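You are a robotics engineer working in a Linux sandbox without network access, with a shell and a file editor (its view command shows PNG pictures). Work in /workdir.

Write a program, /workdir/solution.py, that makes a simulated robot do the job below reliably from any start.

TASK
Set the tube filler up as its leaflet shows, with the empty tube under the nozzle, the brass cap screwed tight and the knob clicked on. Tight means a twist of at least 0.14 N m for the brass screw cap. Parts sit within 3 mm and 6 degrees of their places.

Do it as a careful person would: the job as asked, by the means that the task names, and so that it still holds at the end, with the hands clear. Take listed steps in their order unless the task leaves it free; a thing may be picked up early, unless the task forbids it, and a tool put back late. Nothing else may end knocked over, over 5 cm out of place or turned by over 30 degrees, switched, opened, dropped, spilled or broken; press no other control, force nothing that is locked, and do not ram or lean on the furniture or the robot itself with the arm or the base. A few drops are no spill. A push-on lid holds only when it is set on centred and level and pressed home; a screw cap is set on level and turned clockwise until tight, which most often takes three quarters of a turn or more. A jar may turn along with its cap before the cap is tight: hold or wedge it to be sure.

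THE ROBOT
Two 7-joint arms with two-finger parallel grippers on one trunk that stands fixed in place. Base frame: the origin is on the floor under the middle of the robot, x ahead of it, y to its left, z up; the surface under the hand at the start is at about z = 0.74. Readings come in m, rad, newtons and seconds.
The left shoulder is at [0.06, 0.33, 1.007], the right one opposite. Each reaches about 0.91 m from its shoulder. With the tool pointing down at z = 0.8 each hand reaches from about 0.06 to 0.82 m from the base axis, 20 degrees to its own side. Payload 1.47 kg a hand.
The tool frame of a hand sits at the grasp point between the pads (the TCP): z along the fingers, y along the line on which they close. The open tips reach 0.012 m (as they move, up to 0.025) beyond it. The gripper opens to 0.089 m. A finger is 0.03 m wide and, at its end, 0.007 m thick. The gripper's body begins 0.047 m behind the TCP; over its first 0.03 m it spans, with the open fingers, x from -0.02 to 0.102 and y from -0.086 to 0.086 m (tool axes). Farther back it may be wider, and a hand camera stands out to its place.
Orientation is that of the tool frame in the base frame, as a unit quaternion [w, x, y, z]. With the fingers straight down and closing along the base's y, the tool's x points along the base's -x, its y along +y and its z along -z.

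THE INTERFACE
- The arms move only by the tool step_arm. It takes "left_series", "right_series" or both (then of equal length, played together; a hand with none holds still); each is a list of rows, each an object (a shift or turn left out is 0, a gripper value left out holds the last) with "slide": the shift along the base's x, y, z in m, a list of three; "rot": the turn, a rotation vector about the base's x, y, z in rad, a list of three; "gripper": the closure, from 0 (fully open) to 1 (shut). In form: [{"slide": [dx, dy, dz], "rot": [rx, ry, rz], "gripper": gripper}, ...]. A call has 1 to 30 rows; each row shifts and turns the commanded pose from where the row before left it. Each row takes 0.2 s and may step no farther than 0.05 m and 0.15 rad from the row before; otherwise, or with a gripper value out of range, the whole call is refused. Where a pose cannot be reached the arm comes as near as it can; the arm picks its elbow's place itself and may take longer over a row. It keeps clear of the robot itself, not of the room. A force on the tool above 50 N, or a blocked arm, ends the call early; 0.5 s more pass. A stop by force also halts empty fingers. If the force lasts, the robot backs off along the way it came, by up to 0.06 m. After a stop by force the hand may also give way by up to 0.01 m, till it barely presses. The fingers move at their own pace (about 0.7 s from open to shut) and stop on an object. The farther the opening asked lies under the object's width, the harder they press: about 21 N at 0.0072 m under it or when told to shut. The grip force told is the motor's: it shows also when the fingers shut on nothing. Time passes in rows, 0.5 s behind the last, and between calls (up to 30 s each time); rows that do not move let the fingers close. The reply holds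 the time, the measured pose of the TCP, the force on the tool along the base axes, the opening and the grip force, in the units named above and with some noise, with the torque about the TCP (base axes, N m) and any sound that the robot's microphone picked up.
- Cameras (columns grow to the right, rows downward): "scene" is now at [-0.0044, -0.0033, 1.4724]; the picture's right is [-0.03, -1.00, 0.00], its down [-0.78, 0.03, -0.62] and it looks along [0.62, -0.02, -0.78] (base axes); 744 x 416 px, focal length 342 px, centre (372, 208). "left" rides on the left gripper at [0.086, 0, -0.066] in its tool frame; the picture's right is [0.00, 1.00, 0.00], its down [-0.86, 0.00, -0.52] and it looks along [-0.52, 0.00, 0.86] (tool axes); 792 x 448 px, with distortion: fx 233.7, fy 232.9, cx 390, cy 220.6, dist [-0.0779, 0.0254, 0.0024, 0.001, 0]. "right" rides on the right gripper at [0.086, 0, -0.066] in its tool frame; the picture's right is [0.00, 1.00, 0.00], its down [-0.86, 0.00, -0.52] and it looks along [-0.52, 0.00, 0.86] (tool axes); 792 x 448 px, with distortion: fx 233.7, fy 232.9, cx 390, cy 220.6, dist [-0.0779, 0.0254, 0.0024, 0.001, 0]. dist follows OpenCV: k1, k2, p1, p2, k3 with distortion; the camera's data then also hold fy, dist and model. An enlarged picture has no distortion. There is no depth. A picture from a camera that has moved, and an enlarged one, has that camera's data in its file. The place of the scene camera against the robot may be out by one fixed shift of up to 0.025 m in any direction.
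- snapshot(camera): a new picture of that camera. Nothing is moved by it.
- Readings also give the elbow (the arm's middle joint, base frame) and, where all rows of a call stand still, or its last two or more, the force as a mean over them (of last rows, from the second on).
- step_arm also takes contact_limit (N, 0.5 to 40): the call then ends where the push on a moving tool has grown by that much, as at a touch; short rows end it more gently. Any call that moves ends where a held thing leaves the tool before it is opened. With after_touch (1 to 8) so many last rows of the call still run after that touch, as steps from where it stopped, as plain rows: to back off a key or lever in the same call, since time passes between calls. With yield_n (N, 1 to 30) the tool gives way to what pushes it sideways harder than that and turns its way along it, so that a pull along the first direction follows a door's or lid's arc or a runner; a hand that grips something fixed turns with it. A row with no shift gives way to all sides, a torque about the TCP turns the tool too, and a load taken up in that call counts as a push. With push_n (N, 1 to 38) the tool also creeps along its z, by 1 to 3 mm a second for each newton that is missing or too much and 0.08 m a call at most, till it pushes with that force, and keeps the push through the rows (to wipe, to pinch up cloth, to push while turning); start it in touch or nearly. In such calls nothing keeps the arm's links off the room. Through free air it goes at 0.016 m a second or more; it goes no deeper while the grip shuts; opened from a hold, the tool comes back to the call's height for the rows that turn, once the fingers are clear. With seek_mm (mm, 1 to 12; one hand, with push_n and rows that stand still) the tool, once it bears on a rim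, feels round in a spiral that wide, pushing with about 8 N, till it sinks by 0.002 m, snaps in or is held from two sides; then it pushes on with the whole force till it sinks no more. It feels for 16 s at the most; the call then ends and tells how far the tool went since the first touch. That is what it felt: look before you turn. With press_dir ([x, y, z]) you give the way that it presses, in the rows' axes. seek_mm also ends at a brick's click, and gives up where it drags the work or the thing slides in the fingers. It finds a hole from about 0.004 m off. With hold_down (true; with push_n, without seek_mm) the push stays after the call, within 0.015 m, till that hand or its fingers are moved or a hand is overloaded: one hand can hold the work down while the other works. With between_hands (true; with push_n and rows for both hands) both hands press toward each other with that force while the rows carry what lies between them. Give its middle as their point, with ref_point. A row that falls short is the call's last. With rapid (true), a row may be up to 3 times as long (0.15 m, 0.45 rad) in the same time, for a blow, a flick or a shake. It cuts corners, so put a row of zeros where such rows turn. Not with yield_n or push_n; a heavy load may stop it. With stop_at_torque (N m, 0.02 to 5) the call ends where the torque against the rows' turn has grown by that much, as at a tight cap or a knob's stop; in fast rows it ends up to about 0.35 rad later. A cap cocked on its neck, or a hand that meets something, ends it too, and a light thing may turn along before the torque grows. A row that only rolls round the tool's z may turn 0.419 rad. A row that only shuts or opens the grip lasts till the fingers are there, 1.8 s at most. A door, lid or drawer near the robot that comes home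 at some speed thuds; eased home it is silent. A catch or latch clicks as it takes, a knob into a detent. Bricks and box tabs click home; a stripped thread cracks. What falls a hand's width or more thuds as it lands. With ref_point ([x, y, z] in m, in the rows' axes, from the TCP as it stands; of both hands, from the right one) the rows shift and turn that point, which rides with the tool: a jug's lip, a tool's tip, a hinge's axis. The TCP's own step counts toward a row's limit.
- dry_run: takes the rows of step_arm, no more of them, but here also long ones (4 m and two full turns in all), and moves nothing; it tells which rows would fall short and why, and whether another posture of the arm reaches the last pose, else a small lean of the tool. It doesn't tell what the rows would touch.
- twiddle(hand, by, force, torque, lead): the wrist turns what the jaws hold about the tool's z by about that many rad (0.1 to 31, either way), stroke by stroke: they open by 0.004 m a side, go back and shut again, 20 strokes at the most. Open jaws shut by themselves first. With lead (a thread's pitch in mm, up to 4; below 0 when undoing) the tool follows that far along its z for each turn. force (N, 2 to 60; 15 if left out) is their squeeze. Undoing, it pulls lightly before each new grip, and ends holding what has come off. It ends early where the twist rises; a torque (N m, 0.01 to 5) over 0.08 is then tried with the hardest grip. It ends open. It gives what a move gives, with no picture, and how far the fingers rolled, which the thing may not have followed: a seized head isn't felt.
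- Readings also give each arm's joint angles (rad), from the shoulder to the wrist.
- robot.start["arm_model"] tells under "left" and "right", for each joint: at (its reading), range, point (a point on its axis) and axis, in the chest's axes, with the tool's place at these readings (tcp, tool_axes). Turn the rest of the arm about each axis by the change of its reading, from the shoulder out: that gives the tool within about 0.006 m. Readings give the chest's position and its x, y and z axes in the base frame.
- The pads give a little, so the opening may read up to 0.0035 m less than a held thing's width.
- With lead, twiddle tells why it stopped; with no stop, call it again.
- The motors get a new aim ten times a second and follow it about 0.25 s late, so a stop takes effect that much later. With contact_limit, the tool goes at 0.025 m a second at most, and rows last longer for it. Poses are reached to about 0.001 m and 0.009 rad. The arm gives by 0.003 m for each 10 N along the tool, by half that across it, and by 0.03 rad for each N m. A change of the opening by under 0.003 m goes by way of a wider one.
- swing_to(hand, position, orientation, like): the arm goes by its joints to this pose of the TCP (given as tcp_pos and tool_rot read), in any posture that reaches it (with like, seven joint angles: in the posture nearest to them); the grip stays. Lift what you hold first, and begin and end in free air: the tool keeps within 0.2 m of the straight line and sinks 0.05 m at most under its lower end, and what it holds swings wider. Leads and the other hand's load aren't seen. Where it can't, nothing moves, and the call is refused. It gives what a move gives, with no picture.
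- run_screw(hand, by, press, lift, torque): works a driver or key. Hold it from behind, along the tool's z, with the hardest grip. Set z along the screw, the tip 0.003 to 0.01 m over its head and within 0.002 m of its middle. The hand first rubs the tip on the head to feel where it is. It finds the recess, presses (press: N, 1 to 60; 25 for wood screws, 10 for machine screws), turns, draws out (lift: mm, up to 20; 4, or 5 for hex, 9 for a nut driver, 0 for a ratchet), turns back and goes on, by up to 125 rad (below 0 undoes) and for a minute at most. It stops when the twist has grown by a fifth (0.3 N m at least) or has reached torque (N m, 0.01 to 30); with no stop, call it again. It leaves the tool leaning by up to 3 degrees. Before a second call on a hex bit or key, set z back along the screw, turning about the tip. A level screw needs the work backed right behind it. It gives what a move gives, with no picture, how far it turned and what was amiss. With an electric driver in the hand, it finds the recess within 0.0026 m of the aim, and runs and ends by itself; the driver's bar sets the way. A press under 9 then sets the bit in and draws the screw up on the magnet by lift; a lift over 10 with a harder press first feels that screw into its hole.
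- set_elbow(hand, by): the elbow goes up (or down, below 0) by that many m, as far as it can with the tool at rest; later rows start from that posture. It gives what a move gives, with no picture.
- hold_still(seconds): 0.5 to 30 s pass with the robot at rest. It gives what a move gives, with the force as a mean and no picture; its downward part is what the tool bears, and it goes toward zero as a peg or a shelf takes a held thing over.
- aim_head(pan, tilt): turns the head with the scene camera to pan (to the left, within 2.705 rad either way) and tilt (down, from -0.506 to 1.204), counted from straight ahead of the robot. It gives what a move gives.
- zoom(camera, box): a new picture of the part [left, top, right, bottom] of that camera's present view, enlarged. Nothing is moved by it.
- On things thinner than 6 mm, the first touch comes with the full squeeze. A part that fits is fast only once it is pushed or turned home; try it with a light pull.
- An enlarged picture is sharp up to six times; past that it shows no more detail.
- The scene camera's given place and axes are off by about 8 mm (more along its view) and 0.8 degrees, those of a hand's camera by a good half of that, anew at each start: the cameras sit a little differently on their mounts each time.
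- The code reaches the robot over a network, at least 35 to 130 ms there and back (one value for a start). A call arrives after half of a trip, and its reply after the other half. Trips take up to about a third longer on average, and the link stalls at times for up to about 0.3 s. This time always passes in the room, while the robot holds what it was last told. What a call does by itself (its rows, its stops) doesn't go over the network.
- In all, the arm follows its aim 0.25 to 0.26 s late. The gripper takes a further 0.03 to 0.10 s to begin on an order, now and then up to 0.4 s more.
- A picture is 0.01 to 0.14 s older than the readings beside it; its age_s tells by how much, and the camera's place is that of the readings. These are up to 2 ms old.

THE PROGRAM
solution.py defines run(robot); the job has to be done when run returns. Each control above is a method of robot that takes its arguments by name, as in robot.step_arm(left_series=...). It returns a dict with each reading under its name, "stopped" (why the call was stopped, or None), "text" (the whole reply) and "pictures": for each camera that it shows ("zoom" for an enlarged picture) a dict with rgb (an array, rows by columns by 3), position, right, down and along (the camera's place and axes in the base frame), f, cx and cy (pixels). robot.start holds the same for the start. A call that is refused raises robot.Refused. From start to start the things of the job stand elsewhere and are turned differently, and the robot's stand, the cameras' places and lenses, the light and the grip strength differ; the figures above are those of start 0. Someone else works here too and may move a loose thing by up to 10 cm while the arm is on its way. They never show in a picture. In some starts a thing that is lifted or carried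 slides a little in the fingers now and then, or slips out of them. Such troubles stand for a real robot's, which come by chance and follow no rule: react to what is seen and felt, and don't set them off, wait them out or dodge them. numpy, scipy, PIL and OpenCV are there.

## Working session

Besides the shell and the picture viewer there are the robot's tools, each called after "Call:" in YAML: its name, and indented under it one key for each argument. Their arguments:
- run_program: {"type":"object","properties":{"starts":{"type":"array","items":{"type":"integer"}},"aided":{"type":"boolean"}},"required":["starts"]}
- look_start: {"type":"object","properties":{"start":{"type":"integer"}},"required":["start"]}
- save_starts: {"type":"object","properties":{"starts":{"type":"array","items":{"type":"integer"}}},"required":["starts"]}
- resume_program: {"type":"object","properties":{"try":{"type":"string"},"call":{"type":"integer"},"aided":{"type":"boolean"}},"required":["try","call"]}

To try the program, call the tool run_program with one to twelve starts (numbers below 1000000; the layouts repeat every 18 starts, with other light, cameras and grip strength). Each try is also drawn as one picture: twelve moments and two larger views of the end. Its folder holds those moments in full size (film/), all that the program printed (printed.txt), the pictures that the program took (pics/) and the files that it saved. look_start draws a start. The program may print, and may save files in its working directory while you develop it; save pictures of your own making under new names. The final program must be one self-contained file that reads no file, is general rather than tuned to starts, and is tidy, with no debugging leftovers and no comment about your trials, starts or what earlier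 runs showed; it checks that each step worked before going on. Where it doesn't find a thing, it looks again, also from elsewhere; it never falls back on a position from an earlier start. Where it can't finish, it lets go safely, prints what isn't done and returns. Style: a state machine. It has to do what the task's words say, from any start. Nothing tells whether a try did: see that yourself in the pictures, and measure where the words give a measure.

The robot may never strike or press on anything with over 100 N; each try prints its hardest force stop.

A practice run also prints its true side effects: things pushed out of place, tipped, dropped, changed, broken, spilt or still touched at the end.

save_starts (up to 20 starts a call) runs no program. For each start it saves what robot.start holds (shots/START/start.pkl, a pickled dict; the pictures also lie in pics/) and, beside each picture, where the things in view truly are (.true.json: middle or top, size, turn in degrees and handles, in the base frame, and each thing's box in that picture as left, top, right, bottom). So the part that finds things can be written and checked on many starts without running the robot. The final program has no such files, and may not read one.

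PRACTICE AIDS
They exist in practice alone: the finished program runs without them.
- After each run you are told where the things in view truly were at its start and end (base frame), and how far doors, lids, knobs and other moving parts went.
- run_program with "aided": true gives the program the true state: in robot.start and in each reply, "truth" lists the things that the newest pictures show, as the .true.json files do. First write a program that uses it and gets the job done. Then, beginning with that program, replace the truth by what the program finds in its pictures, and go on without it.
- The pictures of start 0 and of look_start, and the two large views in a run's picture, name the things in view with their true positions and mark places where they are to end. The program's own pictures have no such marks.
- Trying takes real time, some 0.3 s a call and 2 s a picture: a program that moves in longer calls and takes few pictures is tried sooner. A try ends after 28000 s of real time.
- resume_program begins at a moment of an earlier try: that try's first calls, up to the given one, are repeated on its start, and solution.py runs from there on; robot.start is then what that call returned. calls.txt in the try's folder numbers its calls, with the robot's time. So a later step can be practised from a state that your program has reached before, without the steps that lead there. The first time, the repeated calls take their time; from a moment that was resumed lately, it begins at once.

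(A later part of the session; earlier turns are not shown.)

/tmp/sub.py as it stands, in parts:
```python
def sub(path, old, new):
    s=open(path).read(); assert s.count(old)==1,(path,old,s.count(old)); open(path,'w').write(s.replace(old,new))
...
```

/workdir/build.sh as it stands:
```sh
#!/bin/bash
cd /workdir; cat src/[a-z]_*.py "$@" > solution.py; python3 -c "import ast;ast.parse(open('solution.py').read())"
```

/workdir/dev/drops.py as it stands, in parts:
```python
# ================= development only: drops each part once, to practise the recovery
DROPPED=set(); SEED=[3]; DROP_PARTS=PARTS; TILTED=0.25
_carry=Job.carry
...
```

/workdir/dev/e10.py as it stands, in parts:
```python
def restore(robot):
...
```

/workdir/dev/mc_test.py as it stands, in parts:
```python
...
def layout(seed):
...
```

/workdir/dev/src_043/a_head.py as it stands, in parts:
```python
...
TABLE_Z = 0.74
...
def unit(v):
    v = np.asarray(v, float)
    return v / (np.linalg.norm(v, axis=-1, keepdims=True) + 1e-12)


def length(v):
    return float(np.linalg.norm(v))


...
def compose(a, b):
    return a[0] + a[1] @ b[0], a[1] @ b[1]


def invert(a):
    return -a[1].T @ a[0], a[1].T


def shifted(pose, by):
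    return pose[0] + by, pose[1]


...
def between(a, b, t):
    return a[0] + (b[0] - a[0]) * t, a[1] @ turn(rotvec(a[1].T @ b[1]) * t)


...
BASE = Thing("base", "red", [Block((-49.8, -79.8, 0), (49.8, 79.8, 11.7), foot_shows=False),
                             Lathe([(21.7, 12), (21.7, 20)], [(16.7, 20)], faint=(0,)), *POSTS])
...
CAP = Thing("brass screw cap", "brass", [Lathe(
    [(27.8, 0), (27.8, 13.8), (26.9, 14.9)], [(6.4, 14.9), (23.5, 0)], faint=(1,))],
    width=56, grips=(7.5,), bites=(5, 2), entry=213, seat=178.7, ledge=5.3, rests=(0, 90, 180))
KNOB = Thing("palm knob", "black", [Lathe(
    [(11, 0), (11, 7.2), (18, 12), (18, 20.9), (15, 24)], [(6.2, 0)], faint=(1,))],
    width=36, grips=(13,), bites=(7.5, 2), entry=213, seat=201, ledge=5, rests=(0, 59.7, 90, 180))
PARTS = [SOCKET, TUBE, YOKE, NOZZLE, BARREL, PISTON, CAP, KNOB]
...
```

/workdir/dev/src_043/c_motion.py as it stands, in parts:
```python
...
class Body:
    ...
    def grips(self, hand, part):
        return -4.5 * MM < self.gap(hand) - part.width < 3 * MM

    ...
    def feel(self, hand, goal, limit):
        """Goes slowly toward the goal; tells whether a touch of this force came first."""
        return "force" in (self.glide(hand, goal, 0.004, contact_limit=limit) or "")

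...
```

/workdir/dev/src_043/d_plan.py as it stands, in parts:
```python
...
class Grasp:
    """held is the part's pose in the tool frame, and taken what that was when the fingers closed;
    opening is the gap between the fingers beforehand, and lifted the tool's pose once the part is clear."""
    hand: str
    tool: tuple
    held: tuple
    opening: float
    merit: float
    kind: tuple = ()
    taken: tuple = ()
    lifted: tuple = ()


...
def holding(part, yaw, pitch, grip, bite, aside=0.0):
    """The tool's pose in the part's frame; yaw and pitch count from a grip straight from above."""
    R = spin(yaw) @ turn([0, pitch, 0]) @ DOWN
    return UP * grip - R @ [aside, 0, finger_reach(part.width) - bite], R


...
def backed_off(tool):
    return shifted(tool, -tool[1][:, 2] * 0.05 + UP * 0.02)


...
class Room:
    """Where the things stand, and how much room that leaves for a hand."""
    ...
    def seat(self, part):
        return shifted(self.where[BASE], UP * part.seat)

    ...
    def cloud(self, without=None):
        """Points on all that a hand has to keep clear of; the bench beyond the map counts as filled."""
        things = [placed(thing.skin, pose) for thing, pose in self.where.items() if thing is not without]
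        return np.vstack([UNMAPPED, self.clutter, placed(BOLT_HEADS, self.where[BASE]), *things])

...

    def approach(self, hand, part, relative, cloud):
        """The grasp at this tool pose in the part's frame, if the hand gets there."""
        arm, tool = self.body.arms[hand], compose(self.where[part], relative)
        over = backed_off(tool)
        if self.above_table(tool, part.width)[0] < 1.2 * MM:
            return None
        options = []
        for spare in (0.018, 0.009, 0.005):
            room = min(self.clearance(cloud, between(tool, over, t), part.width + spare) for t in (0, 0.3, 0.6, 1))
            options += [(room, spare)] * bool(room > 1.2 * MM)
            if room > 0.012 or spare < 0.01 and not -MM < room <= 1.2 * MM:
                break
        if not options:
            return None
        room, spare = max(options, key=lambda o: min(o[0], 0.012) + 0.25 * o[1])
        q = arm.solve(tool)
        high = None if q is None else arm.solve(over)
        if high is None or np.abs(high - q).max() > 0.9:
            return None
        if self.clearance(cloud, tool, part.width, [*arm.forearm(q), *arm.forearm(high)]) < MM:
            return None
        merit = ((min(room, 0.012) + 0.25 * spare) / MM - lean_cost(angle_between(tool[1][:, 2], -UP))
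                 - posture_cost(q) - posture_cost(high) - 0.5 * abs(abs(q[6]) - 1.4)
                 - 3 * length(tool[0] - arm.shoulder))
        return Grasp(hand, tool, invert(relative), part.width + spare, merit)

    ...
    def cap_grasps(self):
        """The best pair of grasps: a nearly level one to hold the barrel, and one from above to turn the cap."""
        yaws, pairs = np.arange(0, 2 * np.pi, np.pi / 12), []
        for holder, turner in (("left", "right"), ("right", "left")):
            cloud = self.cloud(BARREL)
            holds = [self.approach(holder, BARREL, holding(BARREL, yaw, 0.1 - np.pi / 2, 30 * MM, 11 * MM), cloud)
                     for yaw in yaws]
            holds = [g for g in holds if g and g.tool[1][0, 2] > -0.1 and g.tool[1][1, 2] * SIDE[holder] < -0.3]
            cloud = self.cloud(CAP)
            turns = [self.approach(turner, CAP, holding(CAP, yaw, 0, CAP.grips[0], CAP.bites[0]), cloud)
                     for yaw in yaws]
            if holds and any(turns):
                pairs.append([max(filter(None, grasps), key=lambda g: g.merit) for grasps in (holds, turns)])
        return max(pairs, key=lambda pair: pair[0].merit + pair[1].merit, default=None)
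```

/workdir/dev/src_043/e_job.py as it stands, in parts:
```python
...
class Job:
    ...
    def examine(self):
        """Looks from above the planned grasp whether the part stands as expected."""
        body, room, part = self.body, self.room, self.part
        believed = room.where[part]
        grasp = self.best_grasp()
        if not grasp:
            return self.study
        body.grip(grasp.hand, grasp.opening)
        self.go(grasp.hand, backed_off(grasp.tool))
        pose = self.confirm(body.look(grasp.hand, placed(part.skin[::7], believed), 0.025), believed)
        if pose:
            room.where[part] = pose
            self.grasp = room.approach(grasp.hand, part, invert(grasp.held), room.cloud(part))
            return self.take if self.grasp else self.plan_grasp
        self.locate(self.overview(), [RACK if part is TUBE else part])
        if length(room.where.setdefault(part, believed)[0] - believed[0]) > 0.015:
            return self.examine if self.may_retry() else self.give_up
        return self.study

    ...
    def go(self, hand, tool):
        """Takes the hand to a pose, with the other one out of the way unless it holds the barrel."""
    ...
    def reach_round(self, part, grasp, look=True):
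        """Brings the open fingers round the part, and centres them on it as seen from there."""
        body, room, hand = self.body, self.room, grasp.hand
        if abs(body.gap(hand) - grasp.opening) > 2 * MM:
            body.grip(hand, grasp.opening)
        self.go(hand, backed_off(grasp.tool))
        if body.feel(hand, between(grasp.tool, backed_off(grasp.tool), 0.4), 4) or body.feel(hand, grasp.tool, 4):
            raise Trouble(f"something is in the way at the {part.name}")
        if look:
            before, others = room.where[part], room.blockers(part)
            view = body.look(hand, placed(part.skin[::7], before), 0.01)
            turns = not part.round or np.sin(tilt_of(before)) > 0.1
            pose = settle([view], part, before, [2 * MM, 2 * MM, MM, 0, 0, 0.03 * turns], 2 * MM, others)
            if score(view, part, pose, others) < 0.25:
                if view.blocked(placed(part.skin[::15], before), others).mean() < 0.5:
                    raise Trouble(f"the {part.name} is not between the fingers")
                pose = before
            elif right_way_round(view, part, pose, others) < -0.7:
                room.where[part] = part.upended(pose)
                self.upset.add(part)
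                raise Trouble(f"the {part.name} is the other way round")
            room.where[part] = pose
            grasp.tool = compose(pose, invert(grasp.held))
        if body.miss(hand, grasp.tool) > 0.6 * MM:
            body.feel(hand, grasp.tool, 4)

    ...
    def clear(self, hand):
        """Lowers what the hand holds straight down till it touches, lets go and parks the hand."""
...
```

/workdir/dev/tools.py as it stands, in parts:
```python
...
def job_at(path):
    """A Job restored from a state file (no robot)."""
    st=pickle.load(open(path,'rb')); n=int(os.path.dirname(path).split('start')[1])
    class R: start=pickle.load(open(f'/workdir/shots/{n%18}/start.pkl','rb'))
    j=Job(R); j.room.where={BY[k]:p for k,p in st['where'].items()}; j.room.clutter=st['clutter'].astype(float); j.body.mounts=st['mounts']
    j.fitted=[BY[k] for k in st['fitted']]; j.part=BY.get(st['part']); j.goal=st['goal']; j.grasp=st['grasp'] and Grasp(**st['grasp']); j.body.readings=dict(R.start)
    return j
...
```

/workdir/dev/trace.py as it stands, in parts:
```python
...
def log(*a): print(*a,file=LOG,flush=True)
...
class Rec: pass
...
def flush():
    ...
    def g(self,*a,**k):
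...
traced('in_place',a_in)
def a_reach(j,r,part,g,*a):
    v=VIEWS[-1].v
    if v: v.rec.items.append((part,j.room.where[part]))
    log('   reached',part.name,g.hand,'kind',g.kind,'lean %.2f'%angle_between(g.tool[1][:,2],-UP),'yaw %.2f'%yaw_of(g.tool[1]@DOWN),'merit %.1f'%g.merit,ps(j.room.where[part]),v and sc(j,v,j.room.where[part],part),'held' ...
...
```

```bash
cd /workdir; export PYTHONPATH=$PYTHONPATH:/workdir; cat > /tmp/e.py <<'EOF'
exec(open('/tmp/sub.py').read())
sub(D,'''    opening is the gap between the fingers beforehand, and lifted the tool's pose once the part is clear."""
    hand: str
    tool: tuple
''','''    opening is the gap between the fingers beforehand; over and lifted are the tool's poses before and after."""
    hand: str
    tool: tuple
    over: tuple
''')
sub(D,'''    def approach(self, hand, part, relative, cloud):
        """The grasp at this tool pose in the part's frame, if the hand gets there."""
        arm, tool = self.body.arms[hand], compose(self.where[part], relative)
        over = backed_off(tool)
''','''    def approach(self, hand, part, relative, cloud, inward=0.0):
        """The grasp at this tool pose in the part's frame, if the hand gets there from so much nearer its shoulder."""
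        arm, tool = self.body.arms[hand], compose(self.where[part], relative)
        over = shifted(backed_off(tool), unit((arm.shoulder - tool[0]) * (1, 1, 0)) * inward)
''')
sub(D,"- 3 * length(tool[0] - arm.shoulder))\n        return Grasp(hand, tool, invert(relative)","- 3 * length(tool[0] - arm.shoulder) - 150 * inward)\n        return Grasp(hand, tool, over, invert(relative)")
sub(D,'''            turns = [self.approach(turner, CAP, holding(CAP, yaw, 0, CAP.grips[0], CAP.bites[0]), cloud)
                     for yaw in yaws]
''','''            turns = [self.approach(turner, CAP, holding(CAP, yaw, 0, CAP.grips[0], CAP.bites[0]), cloud, inward)
                     for yaw, inward in product(yaws, (0, 0.025))]
''')
sub(J,"self.go(grasp.hand, backed_off(grasp.tool))","self.go(grasp.hand, grasp.over)")
sub(J,'''        self.go(hand, backed_off(grasp.tool))
        if body.feel(hand, between(grasp.tool, backed_off(grasp.tool), 0.4), 4) or''','''        self.go(hand, grasp.over)
        if body.feel(hand, between(grasp.tool, grasp.over, 0.4), 4) or''')
EOF
python3 /tmp/e.py; grep -n "backed_off" src/e_job.py; sed -i "s/j.grasp=st\['grasp'\] and Grasp(\*\*st\['grasp'\])/j.grasp=st['grasp'] and Grasp(**{'over':backed_off(st['grasp']['tool']),**st['grasp']})/" dev/tools.py
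cat > /tmp/t.py <<'EOF'
import sys; sys.argv=['',0,0]
exec(open('dev/mc_test.py').read())
j=layout(0); r=j.room
for p in PARTS[:-1]: r.where[p]=r.seat(p)
r.where.pop(KNOB)
for bx in (.534,.584,.634,.684):
  for by in (-.1,-.05,0,.05,.1):
    d=np.array([bx,by,TABLE_Z])-r.where[BASE][0]; r.where={t:shifted(p,d) for t,p in r.where.items()}; r.clutter=r.clutter+d
    c=r.cap_grasps(); print(bx,by,c and [(g.hand,round(g.merit,1),round(length((g.over[0]-backed_off(g.tool)[0])),3)) for g in c])
EOF
python3 /tmp/t.py; ls runs/042_start73/state_*tighten*
cat > dev/e13.py <<'EOF'

_cg=Room.cap_grasps; _ap=Room.approach
def approach(self,hand,part,*a):
    return None if part is CAP and hand=='right' and STATE[0]=='tighten' else _ap(self,hand,part,*a)
Room.approach=approach
def run(robot):
    j=restore(robot)
    j.find_base=lambda: j.choose
    try: j.run()
    except Exception: log(traceback.format_exc()); print(traceback.format_exc()[-600:])
    flush(); log('END',j.body.readings['clock'],time.process_time())
EOF
```

```text
223:        self.go(hand, backed_off(start))
224:        if body.feel(hand, between(start, backed_off(start), 0.4), 4) or body.feel(hand, start, 4):
233:        body.feel(hand, backed_off(shifted(body.pose(hand), ease)), 8)
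261:            grasp.lifted = backed_off(tool)
820:        body.expect_free(hand, body.glide(hand, backed_off(body.pose(hand)), 0.01))
0.534 -0.1 [('left', np.float64(-29.4), 0.0), ('right', np.float64(14.9), 0.0)]
0.534 -0.05 [('left', np.float64(-29.3), 0.0), ('right', np.float64(14.8), 0.0)]
0.534 0 [('left', np.float64(-29.2), 0.0), ('right', np.float64(14.8), 0.0)]
0.534 0.05 [('left', np.float64(-29.2), 0.0), ('right', np.float64(14.7), 0.0)]
0.534 0.1 [('left', np.float64(-29.1), 0.0), ('right', np.float64(14.6), 0.0)]
0.584 -0.1 [('left', np.float64(-29.5), 0.0), ('right', np.float64(14.8), 0.0)]
0.584 -0.05 [('left', np.float64(-29.4), 0.0), ('right', np.float64(14.7), 0.0)]
0.584 0 [('left', np.float64(-29.3), 0.0), ('right', np.float64(14.6), 0.0)]
0.584 0.05 [('left', np.float64(-29.2), 0.0), ('right', np.float64(14.3), 0.0)]
0.584 0.1 [('right', np.float64(-33.4), 0.0), ('left', np.float64(14.8), 0.0)]
0.634 -0.1 [('left', np.float64(-29.5), 0.0), ('right', np.float64(14.6), 0.0)]
0.634 -0.05 [('left', np.float64(-29.5), 0.0), ('right', np.float64(14.6), 0.0)]
0.634 0 [('left', np.float64(-29.4), 0.0), ('right', np.float64(13.3), 0.0)]
0.634 0.05 [('right', np.float64(-33.4), 0.0), ('left', np.float64(14.6), 0.0)]
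0.634 0.1 [('right', np.float64(-33.5), 0.0), ('left', np.float64(14.6), 0.0)]
0.684 -0.1 [('left', np.float64(-29.6), 0.0), ('right', np.float64(13.1), 0.0)]
0.684 -0.05 [('left', np.float64(-29.5), 0.0), ('right', np.float64(8.8), 0.025)]
0.684 0 None
0.684 0.05 [('right', np.float64(-33.0), 0.0), ('left', np.float64(8.8), 0.025)]
0.684 0.1 [('right', np.float64(-33.6), 0.0), ('left', np.float64(13.0), 0.0)]
runs/042_start73/state_0258_tighten.pkl
```

```bash
cd /workdir; export PYTHONPATH=$PYTHONPATH:/workdir; cat > /tmp/t.py <<'EOF'
from dev.tools import *
j=job_at('runs/042_start73/state_0258_tighten.pkl'); r=j.room
for inward in (0,.025,.035,.045): print(inward,sum(bool(r.approach('left',CAP,holding(CAP,y,0,CAP.grips[0],CAP.bites[0]),r.cloud(CAP),inward)) for y in np.arange(0,6.28,np.pi/12)))
EOF
python3 /tmp/t.py; echo "73 /workdir/runs/042_start73/state_0258_tighten.pkl" > dev/resume.txt; ./build.sh dev/trace.py dev/e10.py dev/e13.py
```

```text
0 0
0.025 21
0.035 21
0.045 21
```

Call:
resume_program:
  try: "042_start73"
  call: 258

```text
start 73: the program ran to its end; ended at 500 s after 10 calls; force stops 0; side effects: none; picture: runs/044_start73/film.png
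truly, at the start (base frame, m): tube socket middle [0.487, 0.11, 0.761], turned -55.0 degrees; empty paint tube middle [0.589, 0.152, 0.785], turned -90.0 degrees; yoke middle [0.684, 0.128, 0.756], turned -90.0 degrees; brass nozzle middle [0.697, -0.081, 0.76], turned -78.0 degrees; steel barrel middle [0.557, -0.21, 0.771], turned 63.0 degrees; piston middle [0.786, -0.065, 0.781], turned 114.0 degrees; brass screw cap middle [0.789, 0.015, 0.747], turned 111.0 degrees; palm knob middle [0.551, -0.022, 0.752], turned -61.0 degrees
truly, at the end (base frame, m): tube socket middle [0.635, -0.05, 0.775], turned -88.0 degrees; empty paint tube middle [0.635, -0.049, 0.8], turned -89.0 degrees; yoke middle [0.634, -0.049, 0.852], turned -90.0 degrees; brass nozzle middle [0.634, -0.049, 0.85], turned -168.0 degrees; steel barrel middle [0.634, -0.049, 0.893], turned 64.0 degrees; piston middle [0.634, -0.049, 0.912], turned 113.0 degrees; brass screw cap middle [0.634, -0.049, 0.926], turned 97.0 degrees; palm knob middle [0.551, -0.022, 0.752], turned -61.0 degrees; leaflet middle [0.955, -0.102, 0.873], turned -87.0 degrees; two-gear roll middle [0.699, -0.425, 0.774], turned -90.0 degrees; brass-gear roll middle [0.627, -0.43, 0.774], turned -90.0 degrees; black-gear roll middle [0.771, -0.422, 0.774], turned -90.0 degrees
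most recent call last):
  File "solution.py", line 2401, in run
    try: j.run()
         ~~~~~^^
  File "solution.py", line 1482, in run
    state = state()
  File "solution.py", line 2326, in g
    try: r=f(self,*a,**k)
           ~^^^^^^^^^^^^^
  File "solution.py", line 1784, in tighten
    self.reach_round(BARREL, hold, look=False)
    ~~~~~~~~~~~~~~~~^^^^^^^^^^^^^^^^^^^^^^^^^^
  File "solution.py", line 2330, in g
    if after: after(self,r,*a)
              ~~~~~^^^^^^^^^^^
  File "solution.py", line 2356, in a_reach
    v=VIEWS[-1].v
      ~~~~~^^^^
IndexError: list index out of range
```

```bash
cd /workdir; grep -A42 "== tighten" runs/044_start73/log.txt | cut -c1-190 | head -48
```

```text
== tighten brass screw cap #2 t=479.2 cpu=0
      #3 481.2 step_arm r n1  [ 280.  -519.6 1019.6] F [0.6, 0.8, -0.1] gap 0.064 0.1 q [-0.   2.5 -0.   1.3 -2.3] 
      #4 487.8 step_arm r n30  [ 548.1 -187.7 1065.6] F [-0.7, 0.2, 0.6] gap 0.064 0.1 q [ 0.2  2.4  1.6  1.  -0.4] 
      #5 491.4 step_arm r n15  [ 590.6  -92.8 1019. ] F [0.0, 0.8, 0.0] gap 0.064 0.0 q [0.4 2.4 2.4 0.8 0.5] 
      #6 493.1 step_arm r n6  [589.5 -95.5 920.4] F [-0.8, 0.0, -0.2] gap 0.064 0.1 q [0.4 2.4 2.5 1.  0.2] 
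      #7 493.9 step_arm r n1  [589.8 -94.4 918.1] F [0.2, 0.7, 0.9] gap 0.064 0.1 q [0.4 2.4 2.5 1.  0.2] 
      #8 496.6 step_arm r n11 {'contact_limit': 4} [611.3 -71.2 902.7] F [-0.5, -0.3, 0.7] gap 0.064 0.1 q [0.4 2.3 2.5 1.  0.2] 
      #9 498.8 step_arm r n8 {'contact_limit': 4} [625.2 -58.5 892.3] F [0.6, -0.2, 0.2] gap 0.064 0.1 q [0.4 2.2 2.5 0.9 0.1] 
      #10 499.5 step_arm r n1 {'contact_limit': 4} [626.4 -58.6 893.5] F [-0.4, -0.3, -0.5] gap 0.064 0.1 q [0.4 2.2 2.5 0.9 0.1] 
Traceback (most recent call last):
  File "solution.py", line 2401, in run
    try: j.run()
         ~~~~~^^
  File "solution.py", line 1482, in run
    state = state()
  File "solution.py", line 2326, in g
    try: r=f(self,*a,**k)
           ~^^^^^^^^^^^^^
  File "solution.py", line 1784, in tighten
    self.reach_round(BARREL, hold, look=False)
    ~~~~~~~~~~~~~~~~^^^^^^^^^^^^^^^^^^^^^^^^^^
  File "solution.py", line 2330, in g
    if after: after(self,r,*a)
              ~~~~~^^^^^^^^^^^
  File "solution.py", line 2356, in a_reach
    v=VIEWS[-1].v
      ~~~~~^^^^
IndexError: list index out of range

END 499.5 1.170055515
```

```bash
cd /workdir; python3 - <<'EOF'
p='dev/trace.py'; s=open(p).read(); s=s.replace("def a_reach(j,r,part,g,*a):\n    v=VIEWS[-1].v\n","def a_reach(j,r,part,g,*a):\n    v=VIEWS[-1].v if VIEWS else None\n"); open(p,'w').write(s)
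EOF
./build.sh dev/trace.py dev/e10.py dev/e13.py
```

```text
(no output)
```

Call:
resume_program:
  try: "042_start73"
  call: 258

```text
start 73: the program ran to its end; ended at 669 s after 63 calls; force stops 0; side effects: none; picture: runs/045_start73/film.png
truly, at the start (base frame, m): tube socket middle [0.487, 0.11, 0.761], turned -55.0 degrees; empty paint tube middle [0.589, 0.152, 0.785], turned -90.0 degrees; yoke middle [0.684, 0.128, 0.756], turned -90.0 degrees; brass nozzle middle [0.697, -0.081, 0.76], turned -78.0 degrees; steel barrel middle [0.557, -0.21, 0.771], turned 63.0 degrees; piston middle [0.786, -0.065, 0.781], turned 114.0 degrees; brass screw cap middle [0.789, 0.015, 0.747], turned 111.0 degrees; palm knob middle [0.551, -0.022, 0.752], turned -61.0 degrees
truly, at the end (base frame, m): tube socket middle [0.635, -0.05, 0.775], turned -88.0 degrees; empty paint tube middle [0.635, -0.049, 0.8], turned -89.0 degrees; yoke middle [0.634, -0.05, 0.852], turned -90.0 degrees; brass nozzle middle [0.634, -0.051, 0.85], turned -168.0 degrees; steel barrel middle [0.634, -0.051, 0.893], turned 55.0 degrees; piston middle [0.634, -0.051, 0.912], turned 112.0 degrees; brass screw cap middle [0.634, -0.051, 0.921], turned 88.0 degrees; palm knob middle [0.634, -0.051, 0.953], turned -92.0 degrees; brass-gear roll middle [0.627, -0.43, 0.774], turned -90.0 degrees
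Done: all parts are fitted, the cap is tight and the knob is clicked on.
```

```bash
cd /workdir; grep -A52 "== tighten" runs/045_start73/log.txt | cut -c1-170 | sed -n 10,46p
```

```text
   reached steel barrel right kind () lean 1.47 yaw 0.78 merit -31.7 [633.98 -49.9  862.  ] tilt 0.0 az 180 None held [29.85 -0.   15.4 ]
      #11 500.5 step_arm r n1  [625.6 -58.2 893.8] F [-0.1, 0.6, -0.1] gap 0.0462 23.5 q [0.4 2.2 2.5 0.9 0.1] 
      #13 502.5 step_arm l n1  [ 280.   519.9 1020.2] F [-0.1, 0.0, -0.1] gap 0.0741 0.2 q [-0.   2.5 -0.   1.3 -2.2] 
      #14 509.1 step_arm l n30  [ 622.6   -3.3 1031. ] F [0.1, -0.5, 0.1] gap 0.0741 0.0 q [ 0.4  0.7 -0.3  1.7  1.3] 
      #15 510.0 step_arm l n2  [ 612.3  -35.6 1021.3] F [-0.9, -0.3, 0.6] gap 0.0741 0.1 q [ 0.4  0.6 -0.3  1.7  1.5] 
      #16 510.9 step_arm l n1  [ 614.6  -36.8 1011.7] F [-0.4, 0.3, 0.3] gap 0.0741 0.1 q [ 0.4  0.7 -0.3  1.6  1.5] 
      #17 511.9 step_arm l n1  [ 612.8  -36.2 1015.1] F [-0.7, -0.2, -0.3] gap 0.0741 0.1 q [ 0.4  0.7 -0.3  1.6  1.5] 
      #18 515.2 step_arm l n14 {'contact_limit': 4} [625.3 -44.5 969.5] F [-0.2, 0.8, 1.0] gap 0.0741 0.0 q [ 0.4  0.8 -0.3  1.5  1.5] 
      #19 517.8 step_arm l n10 {'contact_limit': 4} [634.3 -50.1 942.4] F [-0.5, 0.3, -0.6] gap 0.0741 0.1 q [ 0.4  0.7 -0.3  1.5  1.5] 
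      #20 518.5 step_arm l n1 {'contact_limit': 4} [634.2 -50.3 943.5] F [0.2, -0.3, 1.1] gap 0.0741 0.1 q [ 0.4  0.7 -0.3  1.5  1.5] 
   reached brass screw cap left kind () lean 0.00 yaw -2.36 merit 8.2 [633.98 -49.9  918.7 ] tilt 0.0 az 180 None held [ 0.   0.  24.5]
      #21 537.5 twiddle l n0 {'by': 5.0} [634.8 -49.5 942.5] F [-0.3, 0.4, 0.5] gap 0.0699 0.0 q [ 0.4  0.7 -0.4  1.5 -0.4] ['fingers rolled: 4.992', 'strokes: 3']
   twiddle keys [('stopped', None), ('clock', 537.5), ('fingers rolled', 4.992), ('strokes', 3)]
      #22 556.5 twiddle l n0 {'by': 5.0} [634.7 -48.8 940.7] F [0.9, 0.7, 0.2] gap 0.0699 0.1 q [ 0.6  0.7 -0.5  1.5 -2.2] ['fingers rolled: 4.992', 'strokes: 3']
   twiddle keys [('stopped', None), ('clock', 556.5), ('fingers rolled', 4.992), ('strokes', 3)]
      #23 579.6 twiddle l n0 {'by': 5.0} [634.3 -49.3 940.5] F [-0.3, 0.1, 0.3] gap 0.0702 0.0 q [ 0.3  0.7 -0.2  1.5 -0.8] ['fingers rolled: 2.374', 'strokes: 3', 'stopp
   twiddle keys [('stopped', 'the twist at the wrist rose to the torque asked for'), ('clock', 579.6), ('fingers rolled', 2.374), ('strokes', 3)]
      #24 590.8 twiddle l n0 {'by': 5.0} [633.9 -49.3 940.7] F [-0.7, -0.4, -0.5] gap 0.0702 0.0 q [ 0.3  0.7 -0.2  1.5 -0.8] ['fingers rolled: 0.035', 'strokes: 2', 'sto
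   twiddle keys [('stopped', 'the twist at the wrist rose to the torque asked for'), ('clock', 590.8), ('fingers rolled', 0.035), ('strokes', 2)]
      #27 593.5 step_arm l n9  [633.1 -50.5 970.9] F [-0.2, 0.8, -0.2] gap 0.0702 0.1 q [ 0.3  0.3 -0.2  1.7 -0.9] 
      #28 600.3 step_arm l n30  [ 281.8  522.9 1022.7] F [0.6, 0.7, -1.0] gap 0.0702 0.0 q [-0.2  2.4 -0.1  1.3 -2.2] 
      #29 601.1 step_arm l n1  [ 280.3  522.8 1020.9] F [0.2, -0.1, -0.9] gap 0.0702 0.1 q [-0.2  2.5 -0.1  1.3 -2.2] 
      #30 601.8 step_arm l n1  [ 280.1  519.9 1019.1] F [-0.3, -0.2, 0.9] gap 0.0702 0.1 q [-0.2  2.5 -0.1  1.3 -2.2] 
      #31 602.8 step_arm r n1  [625.4 -59.1 893.7] F [-0.2, 0.0, 0.0] gap 0.0569 0.1 q [0.4 2.2 2.5 0.9 0.1] 
      #32 604.9 step_arm r n8  [589.8 -93.9 918.9] F [0.8, 0.0, -0.6] gap 0.0569 0.1 q [0.4 2.4 2.5 1.  0.2] 
      #33 606.7 step_arm r n6  [ 590.9  -93.9 1018.6] F [-0.7, 0.2, -0.6] gap 0.0569 0.0 q [0.4 2.4 2.4 0.8 0.5] 
      #34 613.4 step_arm r n30  [ 455.2 -334.2 1023.6] F [0.3, 0.3, -0.5] gap 0.0569 0.1 q [ 0.1  2.4  0.8  1.2 -1.3] 
      #35 617.3 step_arm r n16  [ 280.2 -521.2 1021. ] F [0.4, -0.1, 0.3] gap 0.0569 0.1 q [-0.1  2.5 -0.   1.3 -2.2] 
== choose brass screw cap #35 t=617.3 cpu=2
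== survey palm knob #35 t=617.3 cpu=2
== examine palm knob #36 t=617.3 cpu=2
      #37 621.7 step_arm r n1  [ 279.7 -520.9 1020.7] F [0.8, 0.6, 0.5] gap 0.054 0.0 q [-0.1  2.5 -0.   1.3 -2.2] 
      #38 628.1 step_arm r n29  [ 538.6  -17.5 1022.8] F [0.4, 0.2, 1.1] gap 0.054 0.0 q [ 0.6  1.6 -0.3  1.2 -2.1] 
      #39 630.5 step_arm r n9  [543.4 -18.2 837.7] F [-0.3, 0.0, 0.3] gap 0.054 0.1 q [ 0.5  1.9 -0.5  0.8 -1.9] 
      #40 631.2 step_arm r n1  [539.1 -19.1 839.7] F [-0.2, -0.9, 0.1] gap 0.054 0.1 q [ 0.5  1.9 -0.5  0.8 -1.9] 
   confirm v002 0.76 [550.69 -22.19 740.  ] tilt 0.0 az 0 believed [549.73 -21.11 740.  ] tilt 0.0 az 0
== take palm knob #42 t=632.2 cpu=5
```

```bash
cd /workdir; rm -rf dev/src_046; cp -r src dev/src_046; cat dev/drops.py; sed -i 's/SEED=\[3\]/SEED=[4]/' dev/drops.py; ./build.sh dev/trace.py dev/drops.py
```

```text
# ================= development only: drops each part once, to practise the recovery
DROPPED=set(); SEED=[3]; DROP_PARTS=PARTS; TILTED=0.25
_carry=Job.carry
def carry(self):
    part,body,g=self.part,self.body,self.grasp
    if part in DROPPED or part not in DROP_PARTS: return _carry(self)
    DROPPED.add(part); rng=np.random.default_rng([PARTS.index(part),SEED[0],int(abs(body.robot.start['left_tcp_pos'][0])*1e4),int(abs(body.robot.start['right_tcp_pos'][1])*1e4)])
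    here=compose(body.pose(g.hand),g.held); seat=self.room.seat(part); opened={'gripper':float(np.clip(1-(part.width+.012)/FULL_GAP,0,1))}
    if rng.random()>TILTED:
        fitting=self.room.fitting(g.hand,part,g.held)
        if not fitting: return _carry(self)
        over=shifted(fitting[1],UP*(part.entry-part.seat+HOVER)); paths,_=self.room.way(g.hand,compose(over,invert(g.held)),(part,g.held))
        poses=[body.pose(g.hand)]
        for p in paths:
            n=paces(p,STEP,TURN_STEP); poses+=[p(t) for t in np.arange(1,n+1)/n]
        k=int(rng.integers(0,max(len(poses)-1,1))); poses=poses[:k+4]
        rows=[{"slide":(b[0]-a[0]).tolist(),"rot":rotvec(b[1]@a[1].T).tolist()} for a,b in zip(poses,poses[1:])]
        rows[min(k,len(rows)-1)].update(opened); log('   DROP',part.name,ps(compose(poses[k],g.held)),k)
        body.rows(g.hand,rows); body.call('hold_still',seconds=1.0); return _carry(self)
    for k in range(60):
        tilt=rng.uniform(0.3,1.0); a=rng.uniform(0,2*np.pi); R=turn([tilt*np.cos(a),tilt*np.sin(a),0])@here[1]
        t=rng.uniform(0.1,1.0); xy=(here[0]+(seat[0]-here[0])*t+rng.normal(0,.02,3))*(1,1,0)
        pose=shifted(part.resting(R,TABLE_Z+rng.uniform(.04,.1)+k*.003),xy); tool=compose(pose,invert(g.held))
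        q=body.arms[g.hand].solve(tool)
        if q is not None and posture_cost(q)<1 and self.room.leeway(g.hand,tool,self.room.cloud(),(part,g.held))>.02: break
    else: return _carry(self)
    self.go(g.hand,tool); log('   DROP',part.name,ps(pose))
    body.rows(g.hand,[opened])
    body.call('hold_still',seconds=1.0)
carry.__name__='carry'; Job.carry=carry
```

Call:
run_program:
  starts: [93,94,95,96,97,98]

```text
start 93: the program ran to its end; ended at 1604 s after 676 calls; force stops 0; side effects: tf piston was dropped, not set down; tf barrel was dropped, not set down; tf nozzle was dropped, not set down; tf yoke was dropped, not set down; picture: runs/046_start93/film.png
truly, at the start (base frame, m): tube socket middle [0.566, 0.389, 0.761], turned -135.0 degrees; empty paint tube middle [0.539, 0.302, 0.785], turned -90.0 degrees; yoke middle [0.634, 0.278, 0.756], turned -90.0 degrees; brass nozzle middle [0.529, 0.196, 0.76], turned 23.0 degrees; steel barrel middle [0.687, -0.115, 0.771], turned 162.0 degrees; piston middle [0.718, 0.047, 0.781], turned -114.0 degrees; brass screw cap middle [0.406, 0.157, 0.747], turned -130.0 degrees; palm knob middle [0.567, -0.038, 0.752], turned -14.0 degrees; brass-gear roll middle [0.577, -0.28, 0.774], turned -90.0 degrees; two-gear roll middle [0.649, -0.275, 0.774], turned -90.0 degrees
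truly, at the end (base frame, m): tube socket middle [0.583, 0.1, 0.775], turned 17.0 degrees; empty paint tube middle [0.583, 0.1, 0.8], turned -58.0 degrees; yoke middle [0.584, 0.101, 0.852], turned -90.0 degrees; brass nozzle middle [0.584, 0.1, 0.85], turned -12.0 degrees; steel barrel middle [0.584, 0.1, 0.893], turned 153.0 degrees; brass screw cap middle [0.584, 0.1, 0.921], turned -168.0 degrees; palm knob middle [0.585, 0.1, 0.953], turned 17.0 degrees; bearing comb middle [0.599, -0.64, 0.759], turned -90.0 degrees
carry: the tube socket slipped out of the left hand
carry: the empty tube slipped out of the left hand
carry: the yoke slipped out of the left hand
carry: the brass nozzle slipped out of the left hand
carry: the steel barrel slipped out of the right hand
carry: the piston slipped out of the left hand
carry: the brass screw cap slipped out of the left hand
carry: the palm knob slipped out of the left hand
Done: all parts are fitted, the cap is tight and the knob is clicked on.

start 94: the program ran to its end; ended at 1901 s after 840 calls; force stops 0; side effects: none; picture: runs/046_start94/film.png
truly, at the start (base frame, m): tube socket middle [0.675, -0.051, 0.761], turned -168.0 degrees; empty paint tube middle [0.489, 0.202, 0.785], turned -90.0 degrees; yoke middle [0.584, 0.178, 0.756], turned -90.0 degrees; brass nozzle middle [0.556, 0.301, 0.76], turned 129.0 degrees; steel barrel middle [0.639, 0.048, 0.771], turned -70.0 degrees; piston middle [0.562, -0.164, 0.781], turned -33.0 degrees; brass screw cap middle [0.386, -0.119, 0.747], turned 42.0 degrees; palm knob middle [0.401, 0.035, 0.752], turned 74.0 degrees; brass-gear roll middle [0.527, -0.38, 0.774], turned -90.0 degrees; two-gear roll middle [0.599, -0.375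, 0.774], turned -90.0 degrees; black-gear roll middle [0.671, -0.372, 0.774], turned -90.0 degrees
truly, at the end (base frame, m): tube socket middle [0.534, 0.0, 0.775], turned 162.0 degrees; empty paint tube middle [0.534, 0.0, 0.8], turned -78.0 degrees; yoke middle [0.534, 0.001, 0.852], turned -90.0 degrees; brass nozzle middle [0.533, 0.001, 0.85], turned 108.0 degrees; steel barrel middle [0.533, 0.002, 0.893], turned -34.0 degrees; piston middle [0.533, 0.001, 0.912], turned -29.0 degrees; brass screw cap middle [0.533, 0.002, 0.921], turned 84.0 degrees; palm knob middle [0.533, 0.001, 0.953], turned 44.0 degrees; brass-gear roll middle [0.527, -0.38, 0.774], turned -90.0 degrees; two-gear roll middle [0.599, -0.375, 0.774], turned -90.0 degrees; bearing comb middle [0.549, -0.74, 0.759], turned -90.0 degrees
carry: the tube socket slipped out of the right hand
carry: the empty tube slipped out of the left hand
carry: the yoke slipped out of the left hand
carry: the yoke slipped out of the left hand
take: the brass nozzle slipped out of the left hand
carry: the brass nozzle slipped out of the left hand
carry: the steel barrel slipped out of the left hand
carry: the piston slipped out of the right hand
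carry: the brass screw cap slipped out of the left hand
carry: the palm knob slipped out of the right hand
Done: all parts are fitted, the cap is tight and the knob is clicked on.

start 95: the program ran to its end; ended at 1726 s after 688 calls; force stops 0; side effects: none; picture: runs/046_start95/film.png
truly, at the start (base frame, m): tube socket middle [0.441, -0.054, 0.761], turned 140.0 degrees; empty paint tube middle [0.489, 0.202, 0.785], turned -90.0 degrees; yoke middle [0.584, 0.178, 0.756], turned -90.0 degrees; brass nozzle middle [0.686, 0.13, 0.76], turned 64.0 degrees; steel barrel middle [0.653, -0.114, 0.771], turned 170.0 degrees; piston middle [0.368, -0.12, 0.781], turned 91.0 degrees; brass screw cap middle [0.533, -0.178, 0.747], turned 64.0 degrees; palm knob middle [0.436, 0.077, 0.752], turned -81.0 degrees; brass-gear roll middle [0.527, -0.38, 0.774], turned -90.0 degrees; two-gear roll middle [0.599, -0.375, 0.774], turned -90.0 degrees; black-gear roll middle [0.671, -0.372, 0.774], turned -90.0 degrees
truly, at the end (base frame, m): tube socket middle [0.533, 0.0, 0.775], turned 173.0 degrees; empty paint tube middle [0.533, 0.0, 0.8], turned 161.0 degrees; yoke middle [0.534, 0.0, 0.852], turned -90.0 degrees; brass nozzle middle [0.534, 0.0, 0.85], turned -86.0 degrees; steel barrel middle [0.534, 0.001, 0.893], turned -13.0 degrees; piston middle [0.534, 0.0, 0.912], turned 105.0 degrees; brass screw cap middle [0.534, 0.001, 0.921], turned 38.0 degrees; palm knob middle [0.534, 0.0, 0.953], turned -41.0 degrees; brass-gear roll middle [0.527, -0.38, 0.774], turned -90.0 degrees; two-gear roll middle [0.599, -0.375, 0.774], turned -90.0 degrees; bearing comb middle [0.549, -0.74, 0.759], turned -90.0 degrees
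carry: the tube socket slipped out of the right hand
carry: the empty tube slipped out of the left hand
carry: the yoke slipped out of the left hand
take: the brass nozzle is not between the fingers
carry: the brass nozzle slipped out of the left hand
carry: the steel barrel slipped out of the right hand
carry: the piston slipped out of the right hand
carry: the brass screw cap slipped out of the right hand
carry: the palm knob slipped out of the left hand
Done: all parts are fitted, the cap is tight and the knob is clicked on.

start 96: the program ran to its end; ended at 1540 s after 643 calls; force stops 0; side effects: none; picture: runs/046_start96/film.png
truly, at the start (base frame, m): tube socket middle [0.724, 0.066, 0.761], turned -47.0 degrees; empty paint tube middle [0.539, 0.152, 0.785], turned -90.0 degrees; yoke middle [0.634, 0.128, 0.756], turned -90.0 degrees; brass nozzle middle [0.42, -0.019, 0.76], turned -166.0 degrees; steel barrel middle [0.42, -0.132, 0.771], turned 119.0 degrees; piston middle [0.639, -0.249, 0.781], turned -172.0 degrees; brass screw cap middle [0.711, -0.069, 0.747], turned 138.0 degrees; palm knob middle [0.495, 0.022, 0.752], turned 80.0 degrees
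truly, at the end (base frame, m): tube socket middle [0.584, -0.05, 0.775], turned -22.0 degrees; empty paint tube middle [0.584, -0.05, 0.8], turned 173.0 degrees; yoke middle [0.584, -0.049, 0.852], turned -90.0 degrees; brass nozzle middle [0.583, -0.049, 0.85], turned -136.0 degrees; steel barrel middle [0.583, -0.048, 0.893], turned -103.0 degrees; piston middle [0.583, -0.048, 0.912], turned 166.0 degrees; brass screw cap middle [0.583, -0.048, 0.921], turned 52.0 degrees; palm knob middle [0.583, -0.048, 0.953], turned -58.0 degrees; brass-gear roll middle [0.577, -0.43, 0.774], turned -90.0 degrees
carry: the tube socket slipped out of the left hand
carry: the empty tube slipped out of the left hand
carry: the yoke slipped out of the left hand
take: the brass nozzle slipped out of the left hand
carry: the steel barrel slipped out of the right hand
carry: the piston slipped out of the right hand
carry: the brass screw cap slipped out of the right hand
carry: the palm knob slipped out of the left hand
Done: all parts are fitted, the cap is tight and the knob is clicked on.

start 97: the program ran to its end; ended at 1634 s after 643 calls; force stops 0; side effects: none; picture: runs/046_start97/film.png
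truly, at the start (base frame, m): tube socket middle [0.413, 0.114, 0.761], turned -170.0 degrees; empty paint tube middle [0.489, 0.202, 0.785], turned -90.0 degrees; yoke middle [0.584, 0.178, 0.756], turned -90.0 degrees; brass nozzle middle [0.626, 0.029, 0.76], turned 140.0 degrees; steel barrel middle [0.542, -0.217, 0.771], turned 46.0 degrees; piston middle [0.445, -0.168, 0.781], turned -85.0 degrees; brass screw cap middle [0.622, -0.091, 0.747], turned -11.0 degrees; palm knob middle [0.373, -0.017, 0.752], turned -125.0 degrees; brass-gear roll middle [0.527, -0.38, 0.774], turned -90.0 degrees; two-gear roll middle [0.599, -0.375, 0.774], turned -90.0 degrees; black-gear roll middle [0.671, -0.372, 0.774], turned -90.0 degrees
truly, at the end (base frame, m): tube socket middle [0.534, 0.0, 0.775], turned 16.0 degrees; empty paint tube middle [0.533, 0.0, 0.8], turned -116.0 degrees; yoke middle [0.534, 0.001, 0.852], turned -90.0 degrees; brass nozzle middle [0.534, 0.001, 0.85], turned -137.0 degrees; steel barrel middle [0.534, 0.002, 0.893], turned 77.0 degrees; piston middle [0.534, 0.001, 0.912], turned -70.0 degrees; brass screw cap middle [0.534, 0.002, 0.921], turned -6.0 degrees; palm knob middle [0.534, 0.001, 0.953], turned -139.0 degrees; brass-gear roll middle [0.527, -0.38, 0.774], turned -90.0 degrees; two-gear roll middle [0.599, -0.375, 0.774], turned -90.0 degrees; bearing comb middle [0.549, -0.74, 0.759], turned -90.0 degrees
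carry: the tube socket slipped out of the right hand
carry: the empty tube slipped out of the left hand
carry: the yoke slipped out of the left hand
carry: the brass nozzle slipped out of the left hand
carry: the steel barrel slipped out of the right hand
carry: the piston slipped out of the right hand
carry: the brass screw cap slipped out of the right hand
carry: the palm knob slipped out of the left hand
Done: all parts are fitted, the cap is tight and the knob is clicked on.

start 98: the program ran to its end; ended at 2697 s after 1127 calls; force stops 0; side effects: tf gland on the floor; picture: runs/046_start98/film.png
truly, at the start (base frame, m): tube socket middle [0.7, 0.242, 0.761], turned 21.0 degrees; empty paint tube middle [0.539, 0.152, 0.785], turned -90.0 degrees; yoke middle [0.634, 0.128, 0.756], turned -90.0 degrees; brass nozzle middle [0.378, -0.107, 0.76], turned 78.0 degrees; steel barrel middle [0.661, -0.285, 0.771], turned -134.0 degrees; piston middle [0.688, -0.086, 0.781], turned -65.0 degrees; brass screw cap middle [0.432, -0.004, 0.747], turned -170.0 degrees; palm knob middle [0.754, -0.115, 0.752], turned -109.0 degrees; brass-gear roll middle [0.577, -0.43, 0.774], turned -90.0 degrees; two-gear roll middle [0.649, -0.425, 0.774], turned -90.0 degrees
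truly, at the end (base frame, m): tube socket middle [0.584, -0.049, 0.775], turned 7.0 degrees; empty paint tube middle [0.584, -0.049, 0.8], turned -168.0 degrees; yoke middle [0.584, -0.05, 0.852], turned -90.0 degrees; brass nozzle middle [0.584, -0.051, 0.85], turned 12.0 degrees; steel barrel middle [0.584, -0.051, 0.893], turned -150.0 degrees; piston middle [0.584, -0.051, 0.912], turned -65.0 degrees; brass screw cap middle [0.219, -0.182, 0.007], turned 114.0 degrees; palm knob middle [0.754, -0.115, 0.752], turned -109.0 degrees; brass-gear roll middle [0.577, -0.43, 0.774], turned -90.0 degrees
carry: the tube socket slipped out of the left hand
carry: the empty tube slipped out of the left hand
carry: the part below the empty tube is out of its place
take: something is in the way at the empty tube
take: something is in the way at the empty tube
carry: the yoke slipped out of the left hand
carry: the brass nozzle slipped out of the left hand
carry: the steel barrel slipped out of the right hand
carry: the piston slipped out of the right hand
carry: the brass screw cap slipped out of the left hand
look_for: the brass screw cap is nowhere to be seen
look_for: the brass screw cap is nowhere to be seen
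look_for: the brass screw cap is nowhere to be seen
Not done: fitting the brass screw cap, fitting the palm knob, tightening the cap
```

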